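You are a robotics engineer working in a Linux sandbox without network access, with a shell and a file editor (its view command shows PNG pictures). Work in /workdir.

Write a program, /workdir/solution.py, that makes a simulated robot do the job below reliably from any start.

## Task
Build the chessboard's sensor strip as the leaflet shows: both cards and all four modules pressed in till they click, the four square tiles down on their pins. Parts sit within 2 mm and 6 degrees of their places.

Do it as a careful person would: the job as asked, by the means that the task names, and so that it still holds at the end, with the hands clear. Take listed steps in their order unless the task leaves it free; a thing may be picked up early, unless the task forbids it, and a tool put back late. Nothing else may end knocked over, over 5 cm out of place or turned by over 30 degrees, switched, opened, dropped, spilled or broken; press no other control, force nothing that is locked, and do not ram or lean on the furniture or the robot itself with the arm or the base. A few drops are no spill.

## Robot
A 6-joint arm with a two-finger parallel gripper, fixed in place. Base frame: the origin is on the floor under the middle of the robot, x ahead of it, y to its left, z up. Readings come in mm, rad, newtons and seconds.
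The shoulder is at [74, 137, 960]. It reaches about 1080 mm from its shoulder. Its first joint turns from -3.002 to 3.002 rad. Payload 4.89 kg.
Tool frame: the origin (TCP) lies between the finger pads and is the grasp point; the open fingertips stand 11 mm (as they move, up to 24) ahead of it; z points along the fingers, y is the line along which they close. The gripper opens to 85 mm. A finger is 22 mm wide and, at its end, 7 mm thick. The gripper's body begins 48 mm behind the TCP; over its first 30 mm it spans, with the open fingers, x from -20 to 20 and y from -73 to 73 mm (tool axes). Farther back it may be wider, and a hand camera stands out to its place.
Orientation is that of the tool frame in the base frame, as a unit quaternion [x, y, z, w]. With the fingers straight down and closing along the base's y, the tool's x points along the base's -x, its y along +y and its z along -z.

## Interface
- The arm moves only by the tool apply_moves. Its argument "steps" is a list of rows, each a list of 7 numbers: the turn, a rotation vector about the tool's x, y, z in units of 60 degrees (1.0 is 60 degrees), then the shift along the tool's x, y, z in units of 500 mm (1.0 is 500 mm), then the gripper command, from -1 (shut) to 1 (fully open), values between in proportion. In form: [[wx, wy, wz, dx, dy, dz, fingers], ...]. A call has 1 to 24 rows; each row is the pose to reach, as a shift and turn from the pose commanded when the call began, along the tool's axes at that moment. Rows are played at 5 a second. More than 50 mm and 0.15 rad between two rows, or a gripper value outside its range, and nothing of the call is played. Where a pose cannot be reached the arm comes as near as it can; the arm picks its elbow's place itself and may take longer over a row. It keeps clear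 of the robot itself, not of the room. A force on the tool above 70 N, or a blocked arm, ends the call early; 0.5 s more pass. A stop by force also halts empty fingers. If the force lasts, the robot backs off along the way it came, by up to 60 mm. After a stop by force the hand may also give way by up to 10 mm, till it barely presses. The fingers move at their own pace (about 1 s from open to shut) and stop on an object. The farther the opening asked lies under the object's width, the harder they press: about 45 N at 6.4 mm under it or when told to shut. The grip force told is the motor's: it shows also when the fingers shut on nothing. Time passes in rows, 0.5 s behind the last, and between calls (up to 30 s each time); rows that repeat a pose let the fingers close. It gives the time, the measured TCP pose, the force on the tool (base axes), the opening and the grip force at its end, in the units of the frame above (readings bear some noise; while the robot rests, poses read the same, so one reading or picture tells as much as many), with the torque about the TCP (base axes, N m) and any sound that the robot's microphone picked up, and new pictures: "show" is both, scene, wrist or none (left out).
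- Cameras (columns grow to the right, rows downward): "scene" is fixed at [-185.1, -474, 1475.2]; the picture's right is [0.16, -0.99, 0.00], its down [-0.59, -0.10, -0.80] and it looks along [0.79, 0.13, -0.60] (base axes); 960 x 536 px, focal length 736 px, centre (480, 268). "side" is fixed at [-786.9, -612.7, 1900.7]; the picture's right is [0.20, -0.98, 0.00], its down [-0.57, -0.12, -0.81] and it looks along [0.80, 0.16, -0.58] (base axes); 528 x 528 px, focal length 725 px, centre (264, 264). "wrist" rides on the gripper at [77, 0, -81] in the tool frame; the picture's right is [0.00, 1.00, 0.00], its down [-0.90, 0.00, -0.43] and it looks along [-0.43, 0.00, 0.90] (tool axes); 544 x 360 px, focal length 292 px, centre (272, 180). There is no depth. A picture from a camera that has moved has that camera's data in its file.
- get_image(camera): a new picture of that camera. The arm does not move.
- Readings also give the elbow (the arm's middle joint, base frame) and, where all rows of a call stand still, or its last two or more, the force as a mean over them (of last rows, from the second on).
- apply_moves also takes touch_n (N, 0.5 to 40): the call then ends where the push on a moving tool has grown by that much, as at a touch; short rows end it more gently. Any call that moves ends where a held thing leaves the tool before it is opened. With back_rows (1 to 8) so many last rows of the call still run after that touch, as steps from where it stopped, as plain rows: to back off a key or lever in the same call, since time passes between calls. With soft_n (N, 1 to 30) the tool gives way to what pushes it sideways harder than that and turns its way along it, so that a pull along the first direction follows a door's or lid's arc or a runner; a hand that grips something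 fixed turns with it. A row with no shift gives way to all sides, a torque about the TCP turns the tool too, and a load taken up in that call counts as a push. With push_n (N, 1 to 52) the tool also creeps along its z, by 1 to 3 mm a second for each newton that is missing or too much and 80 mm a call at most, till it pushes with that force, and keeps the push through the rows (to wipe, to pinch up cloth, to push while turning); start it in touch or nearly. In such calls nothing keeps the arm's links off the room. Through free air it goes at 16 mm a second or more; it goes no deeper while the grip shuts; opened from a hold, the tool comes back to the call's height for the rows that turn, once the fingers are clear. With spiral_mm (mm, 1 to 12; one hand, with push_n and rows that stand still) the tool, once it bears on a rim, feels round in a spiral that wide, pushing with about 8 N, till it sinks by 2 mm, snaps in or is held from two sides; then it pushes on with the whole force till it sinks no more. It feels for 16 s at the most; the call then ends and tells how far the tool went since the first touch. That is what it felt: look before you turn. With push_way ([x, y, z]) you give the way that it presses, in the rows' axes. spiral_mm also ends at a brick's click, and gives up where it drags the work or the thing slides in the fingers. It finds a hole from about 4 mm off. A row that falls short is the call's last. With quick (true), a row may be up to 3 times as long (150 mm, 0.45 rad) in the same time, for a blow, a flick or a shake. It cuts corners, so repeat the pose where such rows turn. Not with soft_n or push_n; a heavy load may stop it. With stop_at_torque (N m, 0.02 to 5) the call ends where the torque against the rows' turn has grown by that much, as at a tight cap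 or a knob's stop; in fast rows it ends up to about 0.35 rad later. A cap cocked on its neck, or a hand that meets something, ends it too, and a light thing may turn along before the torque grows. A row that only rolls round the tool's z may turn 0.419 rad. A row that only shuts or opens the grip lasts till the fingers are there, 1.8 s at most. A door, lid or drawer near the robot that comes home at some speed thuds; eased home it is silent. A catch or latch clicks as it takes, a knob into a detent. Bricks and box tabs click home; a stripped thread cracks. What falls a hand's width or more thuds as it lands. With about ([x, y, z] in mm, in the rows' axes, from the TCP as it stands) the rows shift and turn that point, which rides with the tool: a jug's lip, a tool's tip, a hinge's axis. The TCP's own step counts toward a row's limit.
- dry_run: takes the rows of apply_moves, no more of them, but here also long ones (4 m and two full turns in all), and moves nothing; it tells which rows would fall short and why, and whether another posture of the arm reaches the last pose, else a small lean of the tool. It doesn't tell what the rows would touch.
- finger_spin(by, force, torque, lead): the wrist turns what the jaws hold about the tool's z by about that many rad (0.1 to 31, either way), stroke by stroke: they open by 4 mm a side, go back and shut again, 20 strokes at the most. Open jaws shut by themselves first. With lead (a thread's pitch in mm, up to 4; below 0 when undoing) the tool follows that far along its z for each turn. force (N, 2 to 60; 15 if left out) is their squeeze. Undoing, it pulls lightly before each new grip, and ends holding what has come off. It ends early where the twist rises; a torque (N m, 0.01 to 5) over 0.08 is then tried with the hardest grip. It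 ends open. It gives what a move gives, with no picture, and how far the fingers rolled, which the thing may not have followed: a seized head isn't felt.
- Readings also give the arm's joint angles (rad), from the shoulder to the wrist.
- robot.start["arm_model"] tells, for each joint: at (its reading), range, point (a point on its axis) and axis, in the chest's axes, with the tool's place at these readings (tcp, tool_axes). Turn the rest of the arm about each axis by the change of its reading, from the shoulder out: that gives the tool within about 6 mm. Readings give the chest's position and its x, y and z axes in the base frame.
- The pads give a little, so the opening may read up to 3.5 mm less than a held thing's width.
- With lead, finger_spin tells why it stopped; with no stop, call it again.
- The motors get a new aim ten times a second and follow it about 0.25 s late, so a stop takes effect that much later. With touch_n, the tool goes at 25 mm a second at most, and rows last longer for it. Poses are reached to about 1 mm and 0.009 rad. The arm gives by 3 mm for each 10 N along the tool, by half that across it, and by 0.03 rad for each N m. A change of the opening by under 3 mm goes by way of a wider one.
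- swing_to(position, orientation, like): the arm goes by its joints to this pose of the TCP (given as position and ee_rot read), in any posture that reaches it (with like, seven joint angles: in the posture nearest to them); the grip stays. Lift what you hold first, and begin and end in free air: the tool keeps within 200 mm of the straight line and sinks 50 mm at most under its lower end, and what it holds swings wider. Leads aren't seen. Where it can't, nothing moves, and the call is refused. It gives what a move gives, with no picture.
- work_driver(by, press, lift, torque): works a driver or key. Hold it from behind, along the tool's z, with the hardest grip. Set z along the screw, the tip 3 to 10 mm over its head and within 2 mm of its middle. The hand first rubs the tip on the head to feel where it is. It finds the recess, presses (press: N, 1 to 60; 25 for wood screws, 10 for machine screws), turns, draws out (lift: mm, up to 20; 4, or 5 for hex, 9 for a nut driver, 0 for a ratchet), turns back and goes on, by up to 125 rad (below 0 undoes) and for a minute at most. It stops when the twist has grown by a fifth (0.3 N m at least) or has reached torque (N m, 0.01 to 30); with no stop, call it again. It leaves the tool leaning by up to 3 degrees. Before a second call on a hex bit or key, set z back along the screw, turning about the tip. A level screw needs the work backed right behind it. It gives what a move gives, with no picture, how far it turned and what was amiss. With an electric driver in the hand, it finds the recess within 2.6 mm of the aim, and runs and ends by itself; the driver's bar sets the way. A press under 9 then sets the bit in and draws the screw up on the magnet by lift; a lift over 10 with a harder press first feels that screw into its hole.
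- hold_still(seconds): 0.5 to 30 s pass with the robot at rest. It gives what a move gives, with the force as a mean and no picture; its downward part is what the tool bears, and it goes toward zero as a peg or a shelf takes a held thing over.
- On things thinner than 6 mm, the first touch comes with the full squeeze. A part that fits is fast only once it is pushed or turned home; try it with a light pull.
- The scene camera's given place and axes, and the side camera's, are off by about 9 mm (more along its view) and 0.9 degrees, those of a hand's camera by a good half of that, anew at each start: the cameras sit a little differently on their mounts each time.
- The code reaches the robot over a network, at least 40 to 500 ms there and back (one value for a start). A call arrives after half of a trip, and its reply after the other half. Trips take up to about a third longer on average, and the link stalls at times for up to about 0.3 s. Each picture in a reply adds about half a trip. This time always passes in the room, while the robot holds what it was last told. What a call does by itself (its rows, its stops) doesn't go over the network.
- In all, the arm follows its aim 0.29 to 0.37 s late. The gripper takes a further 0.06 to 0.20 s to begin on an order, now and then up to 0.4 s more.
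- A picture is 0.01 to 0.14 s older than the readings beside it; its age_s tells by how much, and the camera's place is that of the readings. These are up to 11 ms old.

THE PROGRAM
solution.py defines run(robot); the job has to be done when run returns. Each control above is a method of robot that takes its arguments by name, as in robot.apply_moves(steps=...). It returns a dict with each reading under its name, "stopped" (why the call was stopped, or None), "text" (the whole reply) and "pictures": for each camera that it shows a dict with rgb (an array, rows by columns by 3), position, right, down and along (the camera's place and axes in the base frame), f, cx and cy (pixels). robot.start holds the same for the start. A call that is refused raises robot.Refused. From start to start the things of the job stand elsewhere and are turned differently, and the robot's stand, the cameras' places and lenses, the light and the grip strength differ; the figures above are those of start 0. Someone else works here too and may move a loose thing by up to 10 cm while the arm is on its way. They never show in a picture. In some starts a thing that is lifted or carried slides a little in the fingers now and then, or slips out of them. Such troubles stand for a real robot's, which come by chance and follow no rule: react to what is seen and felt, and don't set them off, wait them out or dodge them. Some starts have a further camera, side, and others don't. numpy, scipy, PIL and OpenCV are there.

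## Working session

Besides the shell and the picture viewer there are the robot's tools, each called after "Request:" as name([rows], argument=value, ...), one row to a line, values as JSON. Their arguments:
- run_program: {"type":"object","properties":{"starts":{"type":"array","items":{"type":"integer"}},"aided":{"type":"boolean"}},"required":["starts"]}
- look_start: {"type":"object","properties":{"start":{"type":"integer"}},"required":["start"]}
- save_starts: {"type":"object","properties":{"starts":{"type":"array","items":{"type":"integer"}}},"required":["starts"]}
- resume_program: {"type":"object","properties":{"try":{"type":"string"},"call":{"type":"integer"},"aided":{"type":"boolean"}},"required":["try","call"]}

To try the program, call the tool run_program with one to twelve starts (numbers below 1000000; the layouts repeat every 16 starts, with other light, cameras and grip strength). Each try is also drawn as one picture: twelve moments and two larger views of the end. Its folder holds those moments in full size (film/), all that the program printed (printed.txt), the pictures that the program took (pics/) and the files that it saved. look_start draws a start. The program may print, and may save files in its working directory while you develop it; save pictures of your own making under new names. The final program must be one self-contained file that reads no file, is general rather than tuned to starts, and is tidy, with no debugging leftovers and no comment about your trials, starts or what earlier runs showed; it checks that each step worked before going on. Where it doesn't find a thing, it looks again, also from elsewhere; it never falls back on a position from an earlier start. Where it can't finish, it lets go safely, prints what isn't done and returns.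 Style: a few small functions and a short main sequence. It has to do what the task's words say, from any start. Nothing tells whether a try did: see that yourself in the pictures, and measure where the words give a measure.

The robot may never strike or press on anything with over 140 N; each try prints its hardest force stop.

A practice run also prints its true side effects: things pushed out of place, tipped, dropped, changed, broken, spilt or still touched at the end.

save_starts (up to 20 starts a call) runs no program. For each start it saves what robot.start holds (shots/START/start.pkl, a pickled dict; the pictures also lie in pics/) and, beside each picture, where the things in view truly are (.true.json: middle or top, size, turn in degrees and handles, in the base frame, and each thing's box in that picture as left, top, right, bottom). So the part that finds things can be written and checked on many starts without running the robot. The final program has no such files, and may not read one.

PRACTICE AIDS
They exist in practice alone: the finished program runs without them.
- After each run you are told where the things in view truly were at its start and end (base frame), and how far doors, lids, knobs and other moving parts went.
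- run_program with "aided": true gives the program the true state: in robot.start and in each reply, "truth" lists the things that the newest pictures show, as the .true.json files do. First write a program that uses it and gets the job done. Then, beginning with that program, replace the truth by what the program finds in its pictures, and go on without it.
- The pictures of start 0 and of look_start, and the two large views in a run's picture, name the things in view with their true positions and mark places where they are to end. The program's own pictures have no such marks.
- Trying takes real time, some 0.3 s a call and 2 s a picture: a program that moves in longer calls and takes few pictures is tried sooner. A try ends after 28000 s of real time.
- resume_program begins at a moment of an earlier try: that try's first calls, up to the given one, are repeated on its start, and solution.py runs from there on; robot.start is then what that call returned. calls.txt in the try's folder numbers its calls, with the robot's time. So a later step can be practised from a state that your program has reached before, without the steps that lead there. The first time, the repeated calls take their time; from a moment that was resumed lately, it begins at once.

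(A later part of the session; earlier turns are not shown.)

Request:
run_program(starts=[8011,8012,8013,8014,8015,8003,8004,8006,8022,8010,8001,8007])

```text
start 8011: the program ran to its end; ended at 600 s after 242 calls; force stops 0; side effects: none; picture: runs/037_start8011/film.png
truly, at the start (base frame, mm): dark square tile middle [726.0, -363.0, 755.0], turned -101.0 degrees; light square tile middle [527.0, -233.0, 759.0], turned -107.0 degrees; dark square tile middle [462.0, -308.0, 759.0], turned -155.0 degrees; light square tile middle [677.0, -23.0, 757.0], turned -180.0 degrees; sensor card middle [427.0, -615.0, 764.0], turned -48.0 degrees; sensor card middle [347.0, -441.0, 764.0], turned -157.0 degrees; processor module middle [192.0, -414.0, 749.0], turned 38.0 degrees; beeper middle [417.0, -260.0, 763.0], turned -139.0 degrees; orange terminal block middle [276.0, -360.0, 764.0], turned -168.0 degrees; green terminal block middle [163.0, -634.0, 750.0], turned 48.0 degrees; sensor kit board middle [479.0, -371.0, 750.0], turned -135.0 degrees; strip carrier middle [510.0, -403.0, 778.0], turned -135.0 degrees
truly, at the end (base frame, mm): dark square tile middle [616.0, -298.0, 798.0], turned 45.0 degrees; light square tile middle [502.0, -412.0, 798.0], turned -135.0 degrees; dark square tile middle [539.0, -374.0, 798.0], turned -135.0 degrees; light square tile middle [578.0, -336.0, 798.0], turned 45.0 degrees; sensor card middle [597.0, -317.0, 781.0], turned 45.0 degrees; sensor card middle [521.0, -393.0, 781.0], turned -135.0 degrees; processor module middle [461.0, -484.0, 781.0], turned 45.0 degrees; beeper middle [421.0, -523.0, 781.0], turned -134.0 degrees; orange terminal block middle [427.0, -447.0, 782.0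], turned 45.0 degrees; green terminal block middle [387.0, -487.0, 782.0], turned 45.0 degrees; strip carrier middle [510.0, -403.0, 778.0], turned -135.0 degrees; sensor kit board middle [479.0, -371.0, 750.0], turned -135.0 degrees; sensor strip leaflet middle [703.0, -639.0, 873.0], turned -139.0 degrees
sensor card: the board was not found
the sensor strip is built

start 8012: the program ran to its end; ended at 943 s after 339 calls; force stops 0; side effects: none; picture: runs/037_start8012/film.png
truly, at the start (base frame, mm): dark square tile middle [774.0, -57.0, 759.0], turned 37.0 degrees; light square tile middle [902.0, 17.0, 745.0], turned -154.0 degrees; dark square tile middle [640.0, -110.0, 759.0], turned -71.0 degrees; light square tile middle [971.0, -63.0, 745.0], turned 59.0 degrees; sensor card middle [391.0, -530.0, 764.0], turned 39.0 degrees; sensor card middle [542.0, -660.0, 750.0], turned -25.0 degrees; processor module middle [573.0, -255.0, 763.0], turned 51.0 degrees; beeper middle [363.0, -318.0, 749.0], turned -91.0 degrees; orange terminal block middle [489.0, -237.0, 764.0], turned -51.0 degrees; green terminal block middle [725.0, -127.0, 764.0], turned 84.0 degrees; sensor kit board middle [620.0, -301.0, 750.0], turned -135.0 degrees; strip carrier middle [652.0, -332.0, 778.0], turned -135.0 degrees
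truly, at the end (base frame, mm): dark square tile middle [682.0, -304.0, 798.0], turned 45.0 degrees; light square tile middle [720.0, -265.0, 798.0], turned -135.0 degrees; dark square tile middle [758.0, -227.0, 798.0], turned 45.0 degrees; light square tile middle [644.0, -341.0, 798.0], turned 45.0 degrees; sensor card middle [663.0, -322.0, 781.0], turned -135.0 degrees; sensor card middle [739.0, -246.0, 781.0], turned 45.0 degrees; processor module middle [603.0, -413.0, 781.0], turned 45.0 degrees; beeper middle [563.0, -453.0, 781.0], turned -135.0 degrees; orange terminal block middle [569.0, -376.0, 782.0], turned -135.0 degrees; green terminal block middle [529.0, -416.0, 782.0], turned 45.0 degrees; strip carrier middle [652.0, -333.0, 778.0], turned -135.0 degrees; sensor kit board middle [620.0, -301.0, 750.0], turned -135.0 degrees; sensor strip leaflet middle [931.0, -468.0, 873.0], turned -128.0 degrees
beeper: it is not where it was seen
beeper: stopped in row 8: the held thing left the tool
the sensor strip is built

start 8013: the program ran to its end; ended at 678 s after 259 calls; force stops 0; side effects: none; picture: runs/037_start8013/film.png
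truly, at the start (base frame, mm): dark square tile middle [907.0, -146.0, 759.0], turned 66.0 degrees; light square tile middle [616.0, -73.0, 755.0], turned 135.0 degrees; dark square tile middle [791.0, -146.0, 759.0], turned 53.0 degrees; light square tile middle [532.0, -250.0, 759.0], turned 180.0 degrees; sensor card middle [282.0, -374.0, 749.0], turned -154.0 degrees; sensor card middle [211.0, -454.0, 750.0], turned -143.0 degrees; processor module middle [585.0, -590.0, 749.0], turned -59.0 degrees; beeper middle [430.0, -700.0, 763.0], turned -161.0 degrees; orange terminal block middle [379.0, -443.0, 764.0], turned -74.0 degrees; green terminal block middle [571.0, -155.0, 764.0], turned -64.0 degrees; sensor kit board middle [585.0, -336.0, 750.0], turned -135.0 degrees; strip carrier middle [617.0, -368.0, 778.0], turned -135.0 degrees
truly, at the end (base frame, mm): dark square tile middle [723.0, -263.0, 798.0], turned 45.0 degrees; light square tile middle [684.0, -301.0, 798.0], turned -135.0 degrees; dark square tile middle [646.0, -338.0, 798.0], turned 45.0 degrees; light square tile middle [608.0, -377.0, 798.0], turned 45.0 degrees; sensor card middle [703.0, -282.0, 781.0], turned -135.0 degrees; sensor card middle [627.0, -358.0, 781.0], turned 45.0 degrees; processor module middle [567.0, -448.0, 781.0], turned -135.0 degrees; beeper middle [527.0, -488.0, 781.0], turned -135.0 degrees; orange terminal block middle [533.0, -411.0, 782.0], turned -135.0 degrees; green terminal block middle [493.0, -451.0, 782.0], turned -135.0 degrees; strip carrier middle [617.0, -368.0, 778.0], turned -135.0 degrees; sensor kit board middle [585.0, -336.0, 750.0], turned -135.0 degrees; sensor strip leaflet middle [836.0, -540.0, 873.0], turned -136.0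 degrees
dark square tile: it is not where it was seen
the sensor strip is built

start 8014: the program ran to its end; ended at 576 s after 228 calls; force stops 0; side effects: none; picture: runs/037_start8014/film.png
truly, at the start (base frame, mm): dark square tile middle [818.0, -57.0, 745.0], turned -124.0 degrees; light square tile middle [684.0, -122.0, 759.0], turned 89.0 degrees; dark square tile middle [388.0, -301.0, 759.0], turned 137.0 degrees; light square tile middle [470.0, -202.0, 759.0], turned 178.0 degrees; sensor card middle [618.0, -483.0, 749.0], turned 40.0 degrees; sensor card middle [406.0, -709.0, 750.0], turned 30.0 degrees; processor module middle [506.0, -549.0, 763.0], turned 73.0 degrees; beeper middle [418.0, -544.0, 763.0], turned 30.0 degrees; orange terminal block middle [203.0, -469.0, 764.0], turned -157.0 degrees; green terminal block middle [325.0, -362.0, 764.0], turned -83.0 degrees; yellow duster middle [252.0, -819.0, 756.0]; wash dish middle [256.0, -820.0, 753.0], turned -135.0 degrees
truly, at the end (base frame, mm): dark square tile middle [575.0, -338.0, 798.0], turned 45.0 degrees; light square tile middle [536.0, -377.0, 798.0], turned 45.0 degrees; dark square tile middle [651.0, -262.0, 798.0], turned -135.0 degrees; light square tile middle [613.0, -300.0, 798.0], turned -135.0 degrees; sensor card middle [556.0, -357.0, 781.0], turned 45.0 degrees; sensor card middle [632.0, -281.0, 781.0], turned -135.0 degrees; processor module middle [496.0, -448.0, 781.0], turned 45.0 degrees; beeper middle [457.0, -488.0, 781.0], turned 46.0 degrees; orange terminal block middle [462.0, -411.0, 782.0], turned -135.0 degrees; green terminal block middle [423.0, -451.0, 782.0], turned -135.0 degrees; strip carrier middle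 [546.0, -368.0, 778.0], turned -135.0 degrees; sensor kit board middle [514.0, -336.0, 750.0], turned -135.0 degrees; sensor strip leaflet middle [823.0, -479.0, 873.0], turned -136.0 degrees
the sensor strip is built

start 8015: the program ran to its end; ended at 688 s after 257 calls; force stops 0; side effects: none; picture: runs/037_start8015/film.png
truly, at the start (base frame, mm): dark square tile middle [954.0, -134.0, 754.0], turned 128.0 degrees; light square tile middle [622.0, -28.0, 759.0], turned 41.0 degrees; dark square tile middle [749.0, -69.0, 759.0], turned 170.0 degrees; light square tile middle [551.0, -199.0, 759.0], turned -42.0 degrees; sensor card middle [676.0, -417.0, 750.0], turned 36.0 degrees; sensor card middle [412.0, -342.0, 764.0], turned 132.0 degrees; processor module middle [561.0, -478.0, 763.0], turned -94.0 degrees; beeper middle [295.0, -491.0, 763.0], turned 47.0 degrees; orange terminal block middle [439.0, -221.0, 764.0], turned -126.0 degrees; green terminal block middle [555.0, -576.0, 750.0], turned 149.0 degrees; strip carrier middle [617.0, -297.0, 778.0], turned -135.0 degrees; sensor kit board middle [585.0, -265.0, 750.0], turned -135.0 degrees; sensor strip leaflet middle [831.0, -503.0, 873.0], turned -131.0 degrees; yellow duster middle [323.0, -748.0, 756.0]; wash dish middle [327.0, -750.0, 753.0], turned -135.0 degrees
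truly, at the end (base frame, mm): dark square tile middle [723.0, -191.0, 798.0], turned -135.0 degrees; light square tile middle [683.0, -229.0, 798.0], turned 45.0 degrees; dark square tile middle [646.0, -267.0, 798.0], turned -135.0 degrees; light square tile middle [608.0, -305.0, 798.0], turned 45.0 degrees; sensor card middle [703.0, -210.0, 781.0], turned 45.0 degrees; sensor card middle [627.0, -286.0, 781.0], turned -135.0 degrees; processor module middle [567.0, -377.0, 781.0], turned -135.0 degrees; beeper middle [527.0, -417.0, 781.0], turned 45.0 degrees; orange terminal block middle [533.0, -340.0, 782.0], turned -135.0 degrees; green terminal block middle [493.0, -380.0, 782.0], turned 45.0 degrees; strip carrier middle [616.0, -297.0, 778.0], turned -135.0 degrees; sensor kit board middle [585.0, -265.0, 750.0], turned -135.0 degrees; sensor strip leaflet middle [831.0, -503.0, 873.0], turned -131.0 degrees
beeper: stopped in row 7: the held thing left the tool
the sensor strip is built

start 8003: the program ran to its end; ended at 738 s after 254 calls; force stops 0; side effects: none; picture: runs/037_start8003/film.png
truly, at the start (base frame, mm): dark square tile middle [673.0, -192.0, 759.0], turned -56.0 degrees; light square tile middle [751.0, -554.0, 753.0], turned -44.0 degrees; dark square tile middle [815.0, -235.0, 759.0], turned -170.0 degrees; light square tile middle [622.0, -293.0, 759.0], turned -83.0 degrees; sensor card middle [576.0, -742.0, 750.0], turned 37.0 degrees; sensor card middle [320.0, -552.0, 764.0], turned -29.0 degrees; processor module middle [429.0, -397.0, 758.0], turned -44.0 degrees; beeper middle [391.0, -589.0, 763.0], turned -98.0 degrees; orange terminal block middle [370.0, -692.0, 748.0], turned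 -8.0 degrees; green terminal block middle [463.0, -330.0, 750.0], turned -119.0 degrees; sensor kit board middle [655.0, -407.0, 750.0], turned -135.0 degrees
truly, at the end (base frame, mm): dark square tile middle [789.0, -329.0, 798.0], turned 46.0 degrees; light square tile middle [676.0, -445.0, 798.0], turned -134.0 degrees; dark square tile middle [713.0, -407.0, 798.0], turned -134.0 degrees; light square tile middle [750.0, -368.0, 798.0], turned 46.0 degrees; sensor card middle [769.0, -349.0, 781.0], turned 46.0 degrees; sensor card middle [694.0, -427.0, 781.0], turned 46.0 degrees; processor module middle [637.0, -519.0, 781.0], turned -134.0 degrees; beeper middle [598.0, -559.0, 781.0], turned -133.0 degrees; orange terminal block middle [602.0, -483.0, 782.0], turned 47.0 degrees; green terminal block middle [563.0, -523.0, 782.0], turned -134.0 degrees; strip carrier middle [684.0, -437.0, 778.0], turned -134.0 degrees; sensor kit board middle [656.0, -407.0, 750.0], turned -135.0 degrees; sensor strip leaflet middle [909.0, -638.0, 873.0], turned -135.0 degrees
the sensor strip is built

start 8004: the program ran to its end; ended at 637 s after 262 calls; force stops 0; side effects: none; picture: runs/037_start8004/film.png
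truly, at the start (base frame, mm): dark square tile middle [1006.0, -141.0, 757.0], turned 163.0 degrees; light square tile middle [818.0, -94.0, 759.0], turned -26.0 degrees; dark square tile middle [608.0, -145.0, 755.0], turned -60.0 degrees; light square tile middle [702.0, -63.0, 757.0], turned 160.0 degrees; sensor card middle [557.0, -289.0, 764.0], turned -170.0 degrees; sensor card middle [329.0, -507.0, 764.0], turned -17.0 degrees; processor module middle [467.0, -674.0, 763.0], turned -175.0 degrees; beeper middle [637.0, -247.0, 763.0], turned -69.0 degrees; orange terminal block middle [450.0, -288.0, 748.0], turned 11.0 degrees; green terminal block middle [525.0, -405.0, 764.0], turned 96.0 degrees; sensor kit board middle [655.0, -336.0, 750.0], turned -135.0 degrees
truly, at the end (base frame, mm): dark square tile middle [716.0, -338.0, 798.0], turned -135.0 degrees; light square tile middle [678.0, -377.0, 798.0], turned 45.0 degrees; dark square tile middle [792.0, -262.0, 798.0], turned 45.0 degrees; light square tile middle [755.0, -300.0, 798.0], turned -135.0 degrees; sensor card middle [697.0, -358.0, 781.0], turned -135.0 degrees; sensor card middle [774.0, -281.0, 781.0], turned 45.0 degrees; processor module middle [637.0, -448.0, 781.0], turned 45.0 degrees; beeper middle [598.0, -488.0, 781.0], turned -134.0 degrees; orange terminal block middle [604.0, -411.0, 782.0], turned -135.0 degrees; green terminal block middle [564.0, -451.0, 782.0], turned 45.0 degrees; strip carrier middle [687.0, -368.0, 778.0], turned -135.0 degrees; sensor kit board middle [655.0, -336.0, 750.0], turned -135.0 degrees; sensor strip leaflet middle [980.0, -482.0, 873.0], turned -142.0 degrees
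light square tile: stopped in row 10: the held thing left the tool
the sensor strip is built

start 8006: the program ran to its end; ended at 720 s after 261 calls; force stops 0; side effects: none; picture: runs/037_start8006/film.png
truly, at the start (base frame, mm): dark square tile middle [672.0, -238.0, 759.0], turned -137.0 degrees; light square tile middle [759.0, -128.0, 759.0], turned 30.0 degrees; dark square tile middle [1026.0, -265.0, 756.0], turned 153.0 degrees; light square tile middle [919.0, -95.0, 759.0], turned 53.0 degrees; sensor card middle [557.0, -356.0, 764.0], turned 6.0 degrees; sensor card middle [740.0, -521.0, 764.0], turned -104.0 degrees; processor module middle [347.0, -586.0, 757.0], turned -135.0 degrees; beeper middle [606.0, -726.0, 749.0], turned 168.0 degrees; orange terminal block middle [383.0, -537.0, 764.0], turned -31.0 degrees; green terminal block middle [462.0, -341.0, 750.0], turned -22.0 degrees
truly, at the end (base frame, mm): dark square tile middle [829.0, -298.0, 798.0], turned -135.0 degrees; light square tile middle [714.0, -412.0, 798.0], turned 45.0 degrees; dark square tile middle [751.0, -374.0, 798.0], turned -135.0 degrees; light square tile middle [790.0, -336.0, 798.0], turned 45.0 degrees; sensor card middle [810.0, -316.0, 781.0], turned 45.0 degrees; sensor card middle [733.0, -392.0, 781.0], turned 45.0 degrees; processor module middle [673.0, -483.0, 781.0], turned -135.0 degrees; beeper middle [633.0, -523.0, 781.0], turned -135.0 degrees; orange terminal block middle [639.0, -446.0, 782.0], turned -135.0 degrees; green terminal block middle [599.0, -486.0, 782.0], turned -135.0 degrees; strip carrier middle [723.0, -403.0, 778.0], turned -135.0 degrees; sensor kit board middle [691.0, -371.0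, 750.0], turned -135.0 degrees; sensor strip leaflet middle [1004.0, -545.0, 873.0], turned -132.0 degrees
dark square tile: stopped in row 14: the held thing left the tool
the sensor strip is built

start 8022: the program ran to its end; ended at 791 s after 322 calls; force stops 0; side effects: none; picture: runs/037_start8022/film.png
truly, at the start (base frame, mm): dark square tile middle [672.0, -238.0, 759.0], turned -137.0 degrees; light square tile middle [759.0, -128.0, 759.0], turned 30.0 degrees; dark square tile middle [1025.0, -266.0, 756.0], turned 153.0 degrees; light square tile middle [919.0, -95.0, 759.0], turned 53.0 degrees; sensor card middle [557.0, -357.0, 764.0], turned 6.0 degrees; sensor card middle [740.0, -521.0, 764.0], turned -104.0 degrees; processor module middle [347.0, -586.0, 757.0], turned -135.0 degrees; beeper middle [606.0, -726.0, 749.0], turned 168.0 degrees; orange terminal block middle [383.0, -537.0, 764.0], turned -31.0 degrees; green terminal block middle [462.0, -341.0, 750.0], turned -22.0 degrees
truly, at the end (base frame, mm): dark square tile middle [829.0, -298.0, 798.0], turned -135.0 degrees; light square tile middle [714.0, -413.0, 798.0], turned 45.0 degrees; dark square tile middle [753.0, -374.0, 798.0], turned -135.0 degrees; light square tile middle [791.0, -336.0, 798.0], turned 45.0 degrees; sensor card middle [733.0, -393.0, 781.0], turned 45.0 degrees; sensor card middle [810.0, -317.0, 781.0], turned 45.0 degrees; processor module middle [673.0, -484.0, 781.0], turned -135.0 degrees; beeper middle [634.0, -524.0, 781.0], turned -134.0 degrees; orange terminal block middle [639.0, -447.0, 782.0], turned -135.0 degrees; green terminal block middle [600.0, -487.0, 782.0], turned -135.0 degrees;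 strip carrier middle [723.0, -403.0, 778.0], turned -135.0 degrees; sensor kit board middle [691.0, -371.0, 750.0], turned -135.0 degrees; sensor strip leaflet middle [1004.0, -545.0, 873.0], turned -132.0 degrees
light square tile: stopped in row 11: the held thing left the tool
orange terminal block: stopped in row 17: the held thing left the tool
green terminal block: stopped in row 19: the held thing left the tool
the sensor strip is built

start 8010: the program ran to its end; ended at 819 s after 333 calls; force stops 0; side effects: none; picture: runs/037_start8010/film.png
truly, at the start (base frame, mm): dark square tile middle [980.0, -248.0, 755.0], turned -54.0 degrees; light square tile middle [808.0, -484.0, 756.0], turned 135.0 degrees; dark square tile middle [879.0, -412.0, 757.0], turned -158.0 degrees; light square tile middle [715.0, -183.0, 759.0], turned -35.0 degrees; sensor card middle [519.0, -771.0, 761.0], turned -68.0 degrees; sensor card middle [309.0, -694.0, 753.0], turned -92.0 degrees; processor module middle [543.0, -431.0, 763.0], turned -169.0 degrees; beeper middle [469.0, -348.0, 749.0], turned -41.0 degrees; orange terminal block middle [621.0, -656.0, 764.0], turned -28.0 degrees; green terminal block middle [589.0, -264.0, 764.0], turned 48.0 degrees
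truly, at the end (base frame, mm): dark square tile middle [758.0, -368.0, 798.0], turned -135.0 degrees; light square tile middle [643.0, -482.0, 798.0], turned 45.0 degrees; dark square tile middle [681.0, -444.0, 798.0], turned -135.0 degrees; light square tile middle [720.0, -406.0, 798.0], turned 45.0 degrees; sensor card middle [739.0, -386.0, 781.0], turned 45.0 degrees; sensor card middle [662.0, -463.0, 781.0], turned -135.0 degrees; processor module middle [603.0, -554.0, 781.0], turned 45.0 degrees; beeper middle [563.0, -594.0, 781.0], turned -135.0 degrees; orange terminal block middle [569.0, -517.0, 782.0], turned -135.0 degrees; green terminal block middle [529.0, -557.0, 782.0], turned -135.0 degrees; strip carrier middle [652.0, -473.0, 778.0], turned -135.0 degrees; sensor kit board middle [620.0, -442.0, 750.0], turned -135.0 degrees; sensor strip leaflet middle [932.0, -610.0, 873.0], turned -140.0 degrees
sensor card: stopped in row 24: the held thing left the tool
sensor card: stopped in row 8: the held thing left the tool
light square tile: stopped in row 12: the held thing left the tool
processor module: stopped in row 24: the held thing left the tool
the sensor strip is built

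start 8001: the program ran to its end; ended at 585 s after 223 calls; force stops 0; side effects: none; picture: runs/037_start8001/film.png
truly, at the start (base frame, mm): dark square tile middle [894.0, -117.0, 759.0], turned 80.0 degrees; light square tile middle [881.0, -238.0, 752.0], turned -74.0 degrees; dark square tile middle [420.0, -259.0, 759.0], turned -89.0 degrees; light square tile middle [595.0, -73.0, 759.0], turned 109.0 degrees; sensor card middle [450.0, -584.0, 764.0], turned 0.0 degrees; sensor card middle [615.0, -465.0, 761.0], turned -57.0 degrees; processor module middle [286.0, -494.0, 763.0], turned -106.0 degrees; beeper middle [645.0, -390.0, 763.0], turned -37.0 degrees; orange terminal block middle [395.0, -378.0, 764.0], turned 86.0 degrees; green terminal block middle [566.0, -172.0, 764.0], turned 63.0 degrees; sensor kit board middle [549.0, -301.0, 750.0], turned -135.0 degrees; strip carrier middle [581.0, -332.0, 778.0], turned -135.0 degrees
truly, at the end (base frame, mm): dark square tile middle [687.0, -226.0, 798.0], turned 45.0 degrees; light square tile middle [572.0, -341.0, 798.0], turned -135.0 degrees; dark square tile middle [610.0, -303.0, 798.0], turned 45.0 degrees; light square tile middle [649.0, -265.0, 798.0], turned -135.0 degrees; sensor card middle [668.0, -245.0, 781.0], turned 45.0 degrees; sensor card middle [591.0, -322.0, 781.0], turned -135.0 degrees; processor module middle [532.0, -413.0, 781.0], turned -135.0 degrees; beeper middle [492.0, -453.0, 781.0], turned -134.0 degrees; orange terminal block middle [498.0, -376.0, 782.0], turned 45.0 degrees; green terminal block middle [458.0, -416.0, 782.0], turned 45.0 degrees; strip carrier middle [581.0, -332.0, 778.0], turned -135.0 degrees;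 sensor kit board middle [549.0, -301.0, 750.0], turned -135.0 degrees; sensor strip leaflet middle [771.0, -567.0, 873.0], turned -139.0 degrees
the sensor strip is built

start 8007: the program ran to its end; ended at 660 s after 266 calls; force stops 0; side effects: none; picture: runs/037_start8007/film.png
truly, at the start (base frame, mm): dark square tile middle [685.0, -74.0, 759.0], turned 86.0 degrees; light square tile middle [883.0, -42.0, 745.0], turned 125.0 degrees; dark square tile middle [407.0, -227.0, 759.0], turned 123.0 degrees; light square tile middle [775.0, 54.0, 752.0], turned 78.0 degrees; sensor card middle [210.0, -560.0, 750.0], turned 141.0 degrees; sensor card middle [366.0, -611.0, 764.0], turned -37.0 degrees; processor module middle [421.0, -540.0, 763.0], turned 18.0 degrees; beeper middle [409.0, -470.0, 763.0], turned 56.0 degrees; orange terminal block middle [307.0, -407.0, 764.0], turned 90.0 degrees; green terminal block middle [303.0, -222.0, 750.0], turned 112.0 degrees; strip carrier middle [546.0, -297.0, 778.0], turned -135.0 degrees; sensor kit board middle [514.0, -265.0, 750.0], turned -135.0 degrees; sensor strip leaflet middle [660.0, -575.0, 873.0], turned -133.0 degrees
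truly, at the end (base frame, mm): dark square tile middle [652.0, -191.0, 798.0], turned 45.0 degrees; light square tile middle [536.0, -306.0, 798.0], turned 45.0 degrees; dark square tile middle [575.0, -268.0, 798.0], turned -135.0 degrees; light square tile middle [613.0, -229.0, 798.0], turned 45.0 degrees; sensor card middle [556.0, -287.0, 781.0], turned 45.0 degrees; sensor card middle [632.0, -211.0, 781.0], turned 45.0 degrees; processor module middle [496.0, -378.0, 781.0], turned -135.0 degrees; beeper middle [456.0, -417.0, 781.0], turned 45.0 degrees; orange terminal block middle [462.0, -341.0, 782.0], turned 45.0 degrees; green terminal block middle [422.0, -380.0, 782.0], turned 45.0 degrees; strip carrier middle [546.0, -297.0, 778.0], turned -135.0 degrees; sensor kit board middle [514.0, -265.0, 750.0], turned -135.0 degrees; sensor strip leaflet middle [660.0, -575.0, 873.0], turned -133.0 degrees
light square tile: stopped in row 11: the held thing left the tool
the sensor strip is built
```

```bash
cd /workdir && md5sum solution.py /tmp/final_v3.py && ls runs | tail -15 && wc -l solution.py && grep -n -i -E "truth|open\(|pickle|debug|\.json" solution.py | head
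```

```text
6c63e2db874c1423b4176820268f9ffc  solution.py
6c63e2db874c1423b4176820268f9ffc  /tmp/final_v3.py
036_start7016
036_start7017
036_start7018
037_start8001
037_start8003
037_start8004
037_start8006
037_start8007
037_start8010
037_start8011
037_start8012
037_start8013
037_start8014
037_start8015
037_start8022
1743 solution.py
```

View /workdir/runs/037_start8010/film.png

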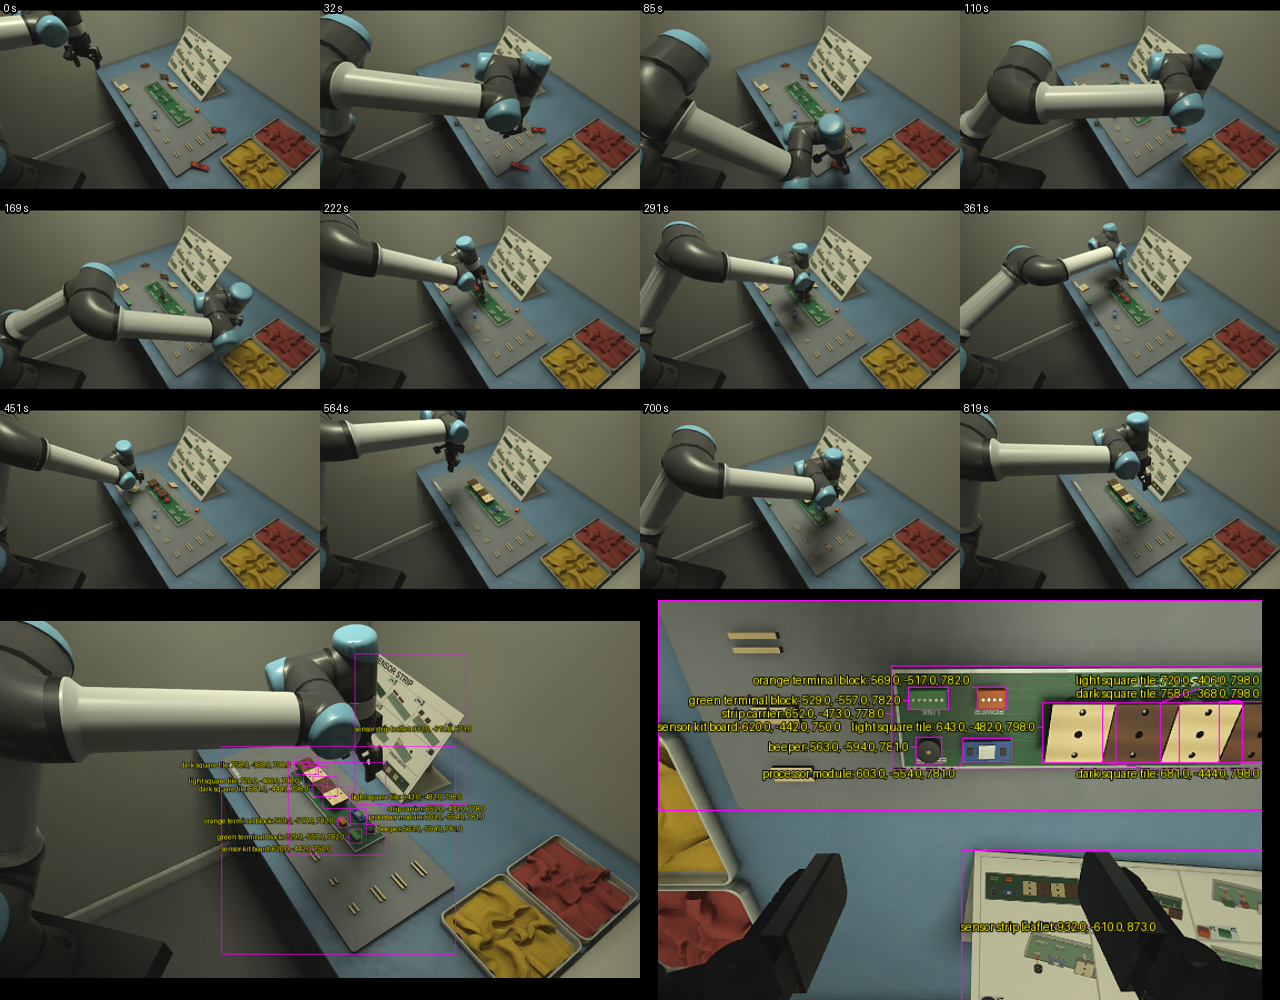

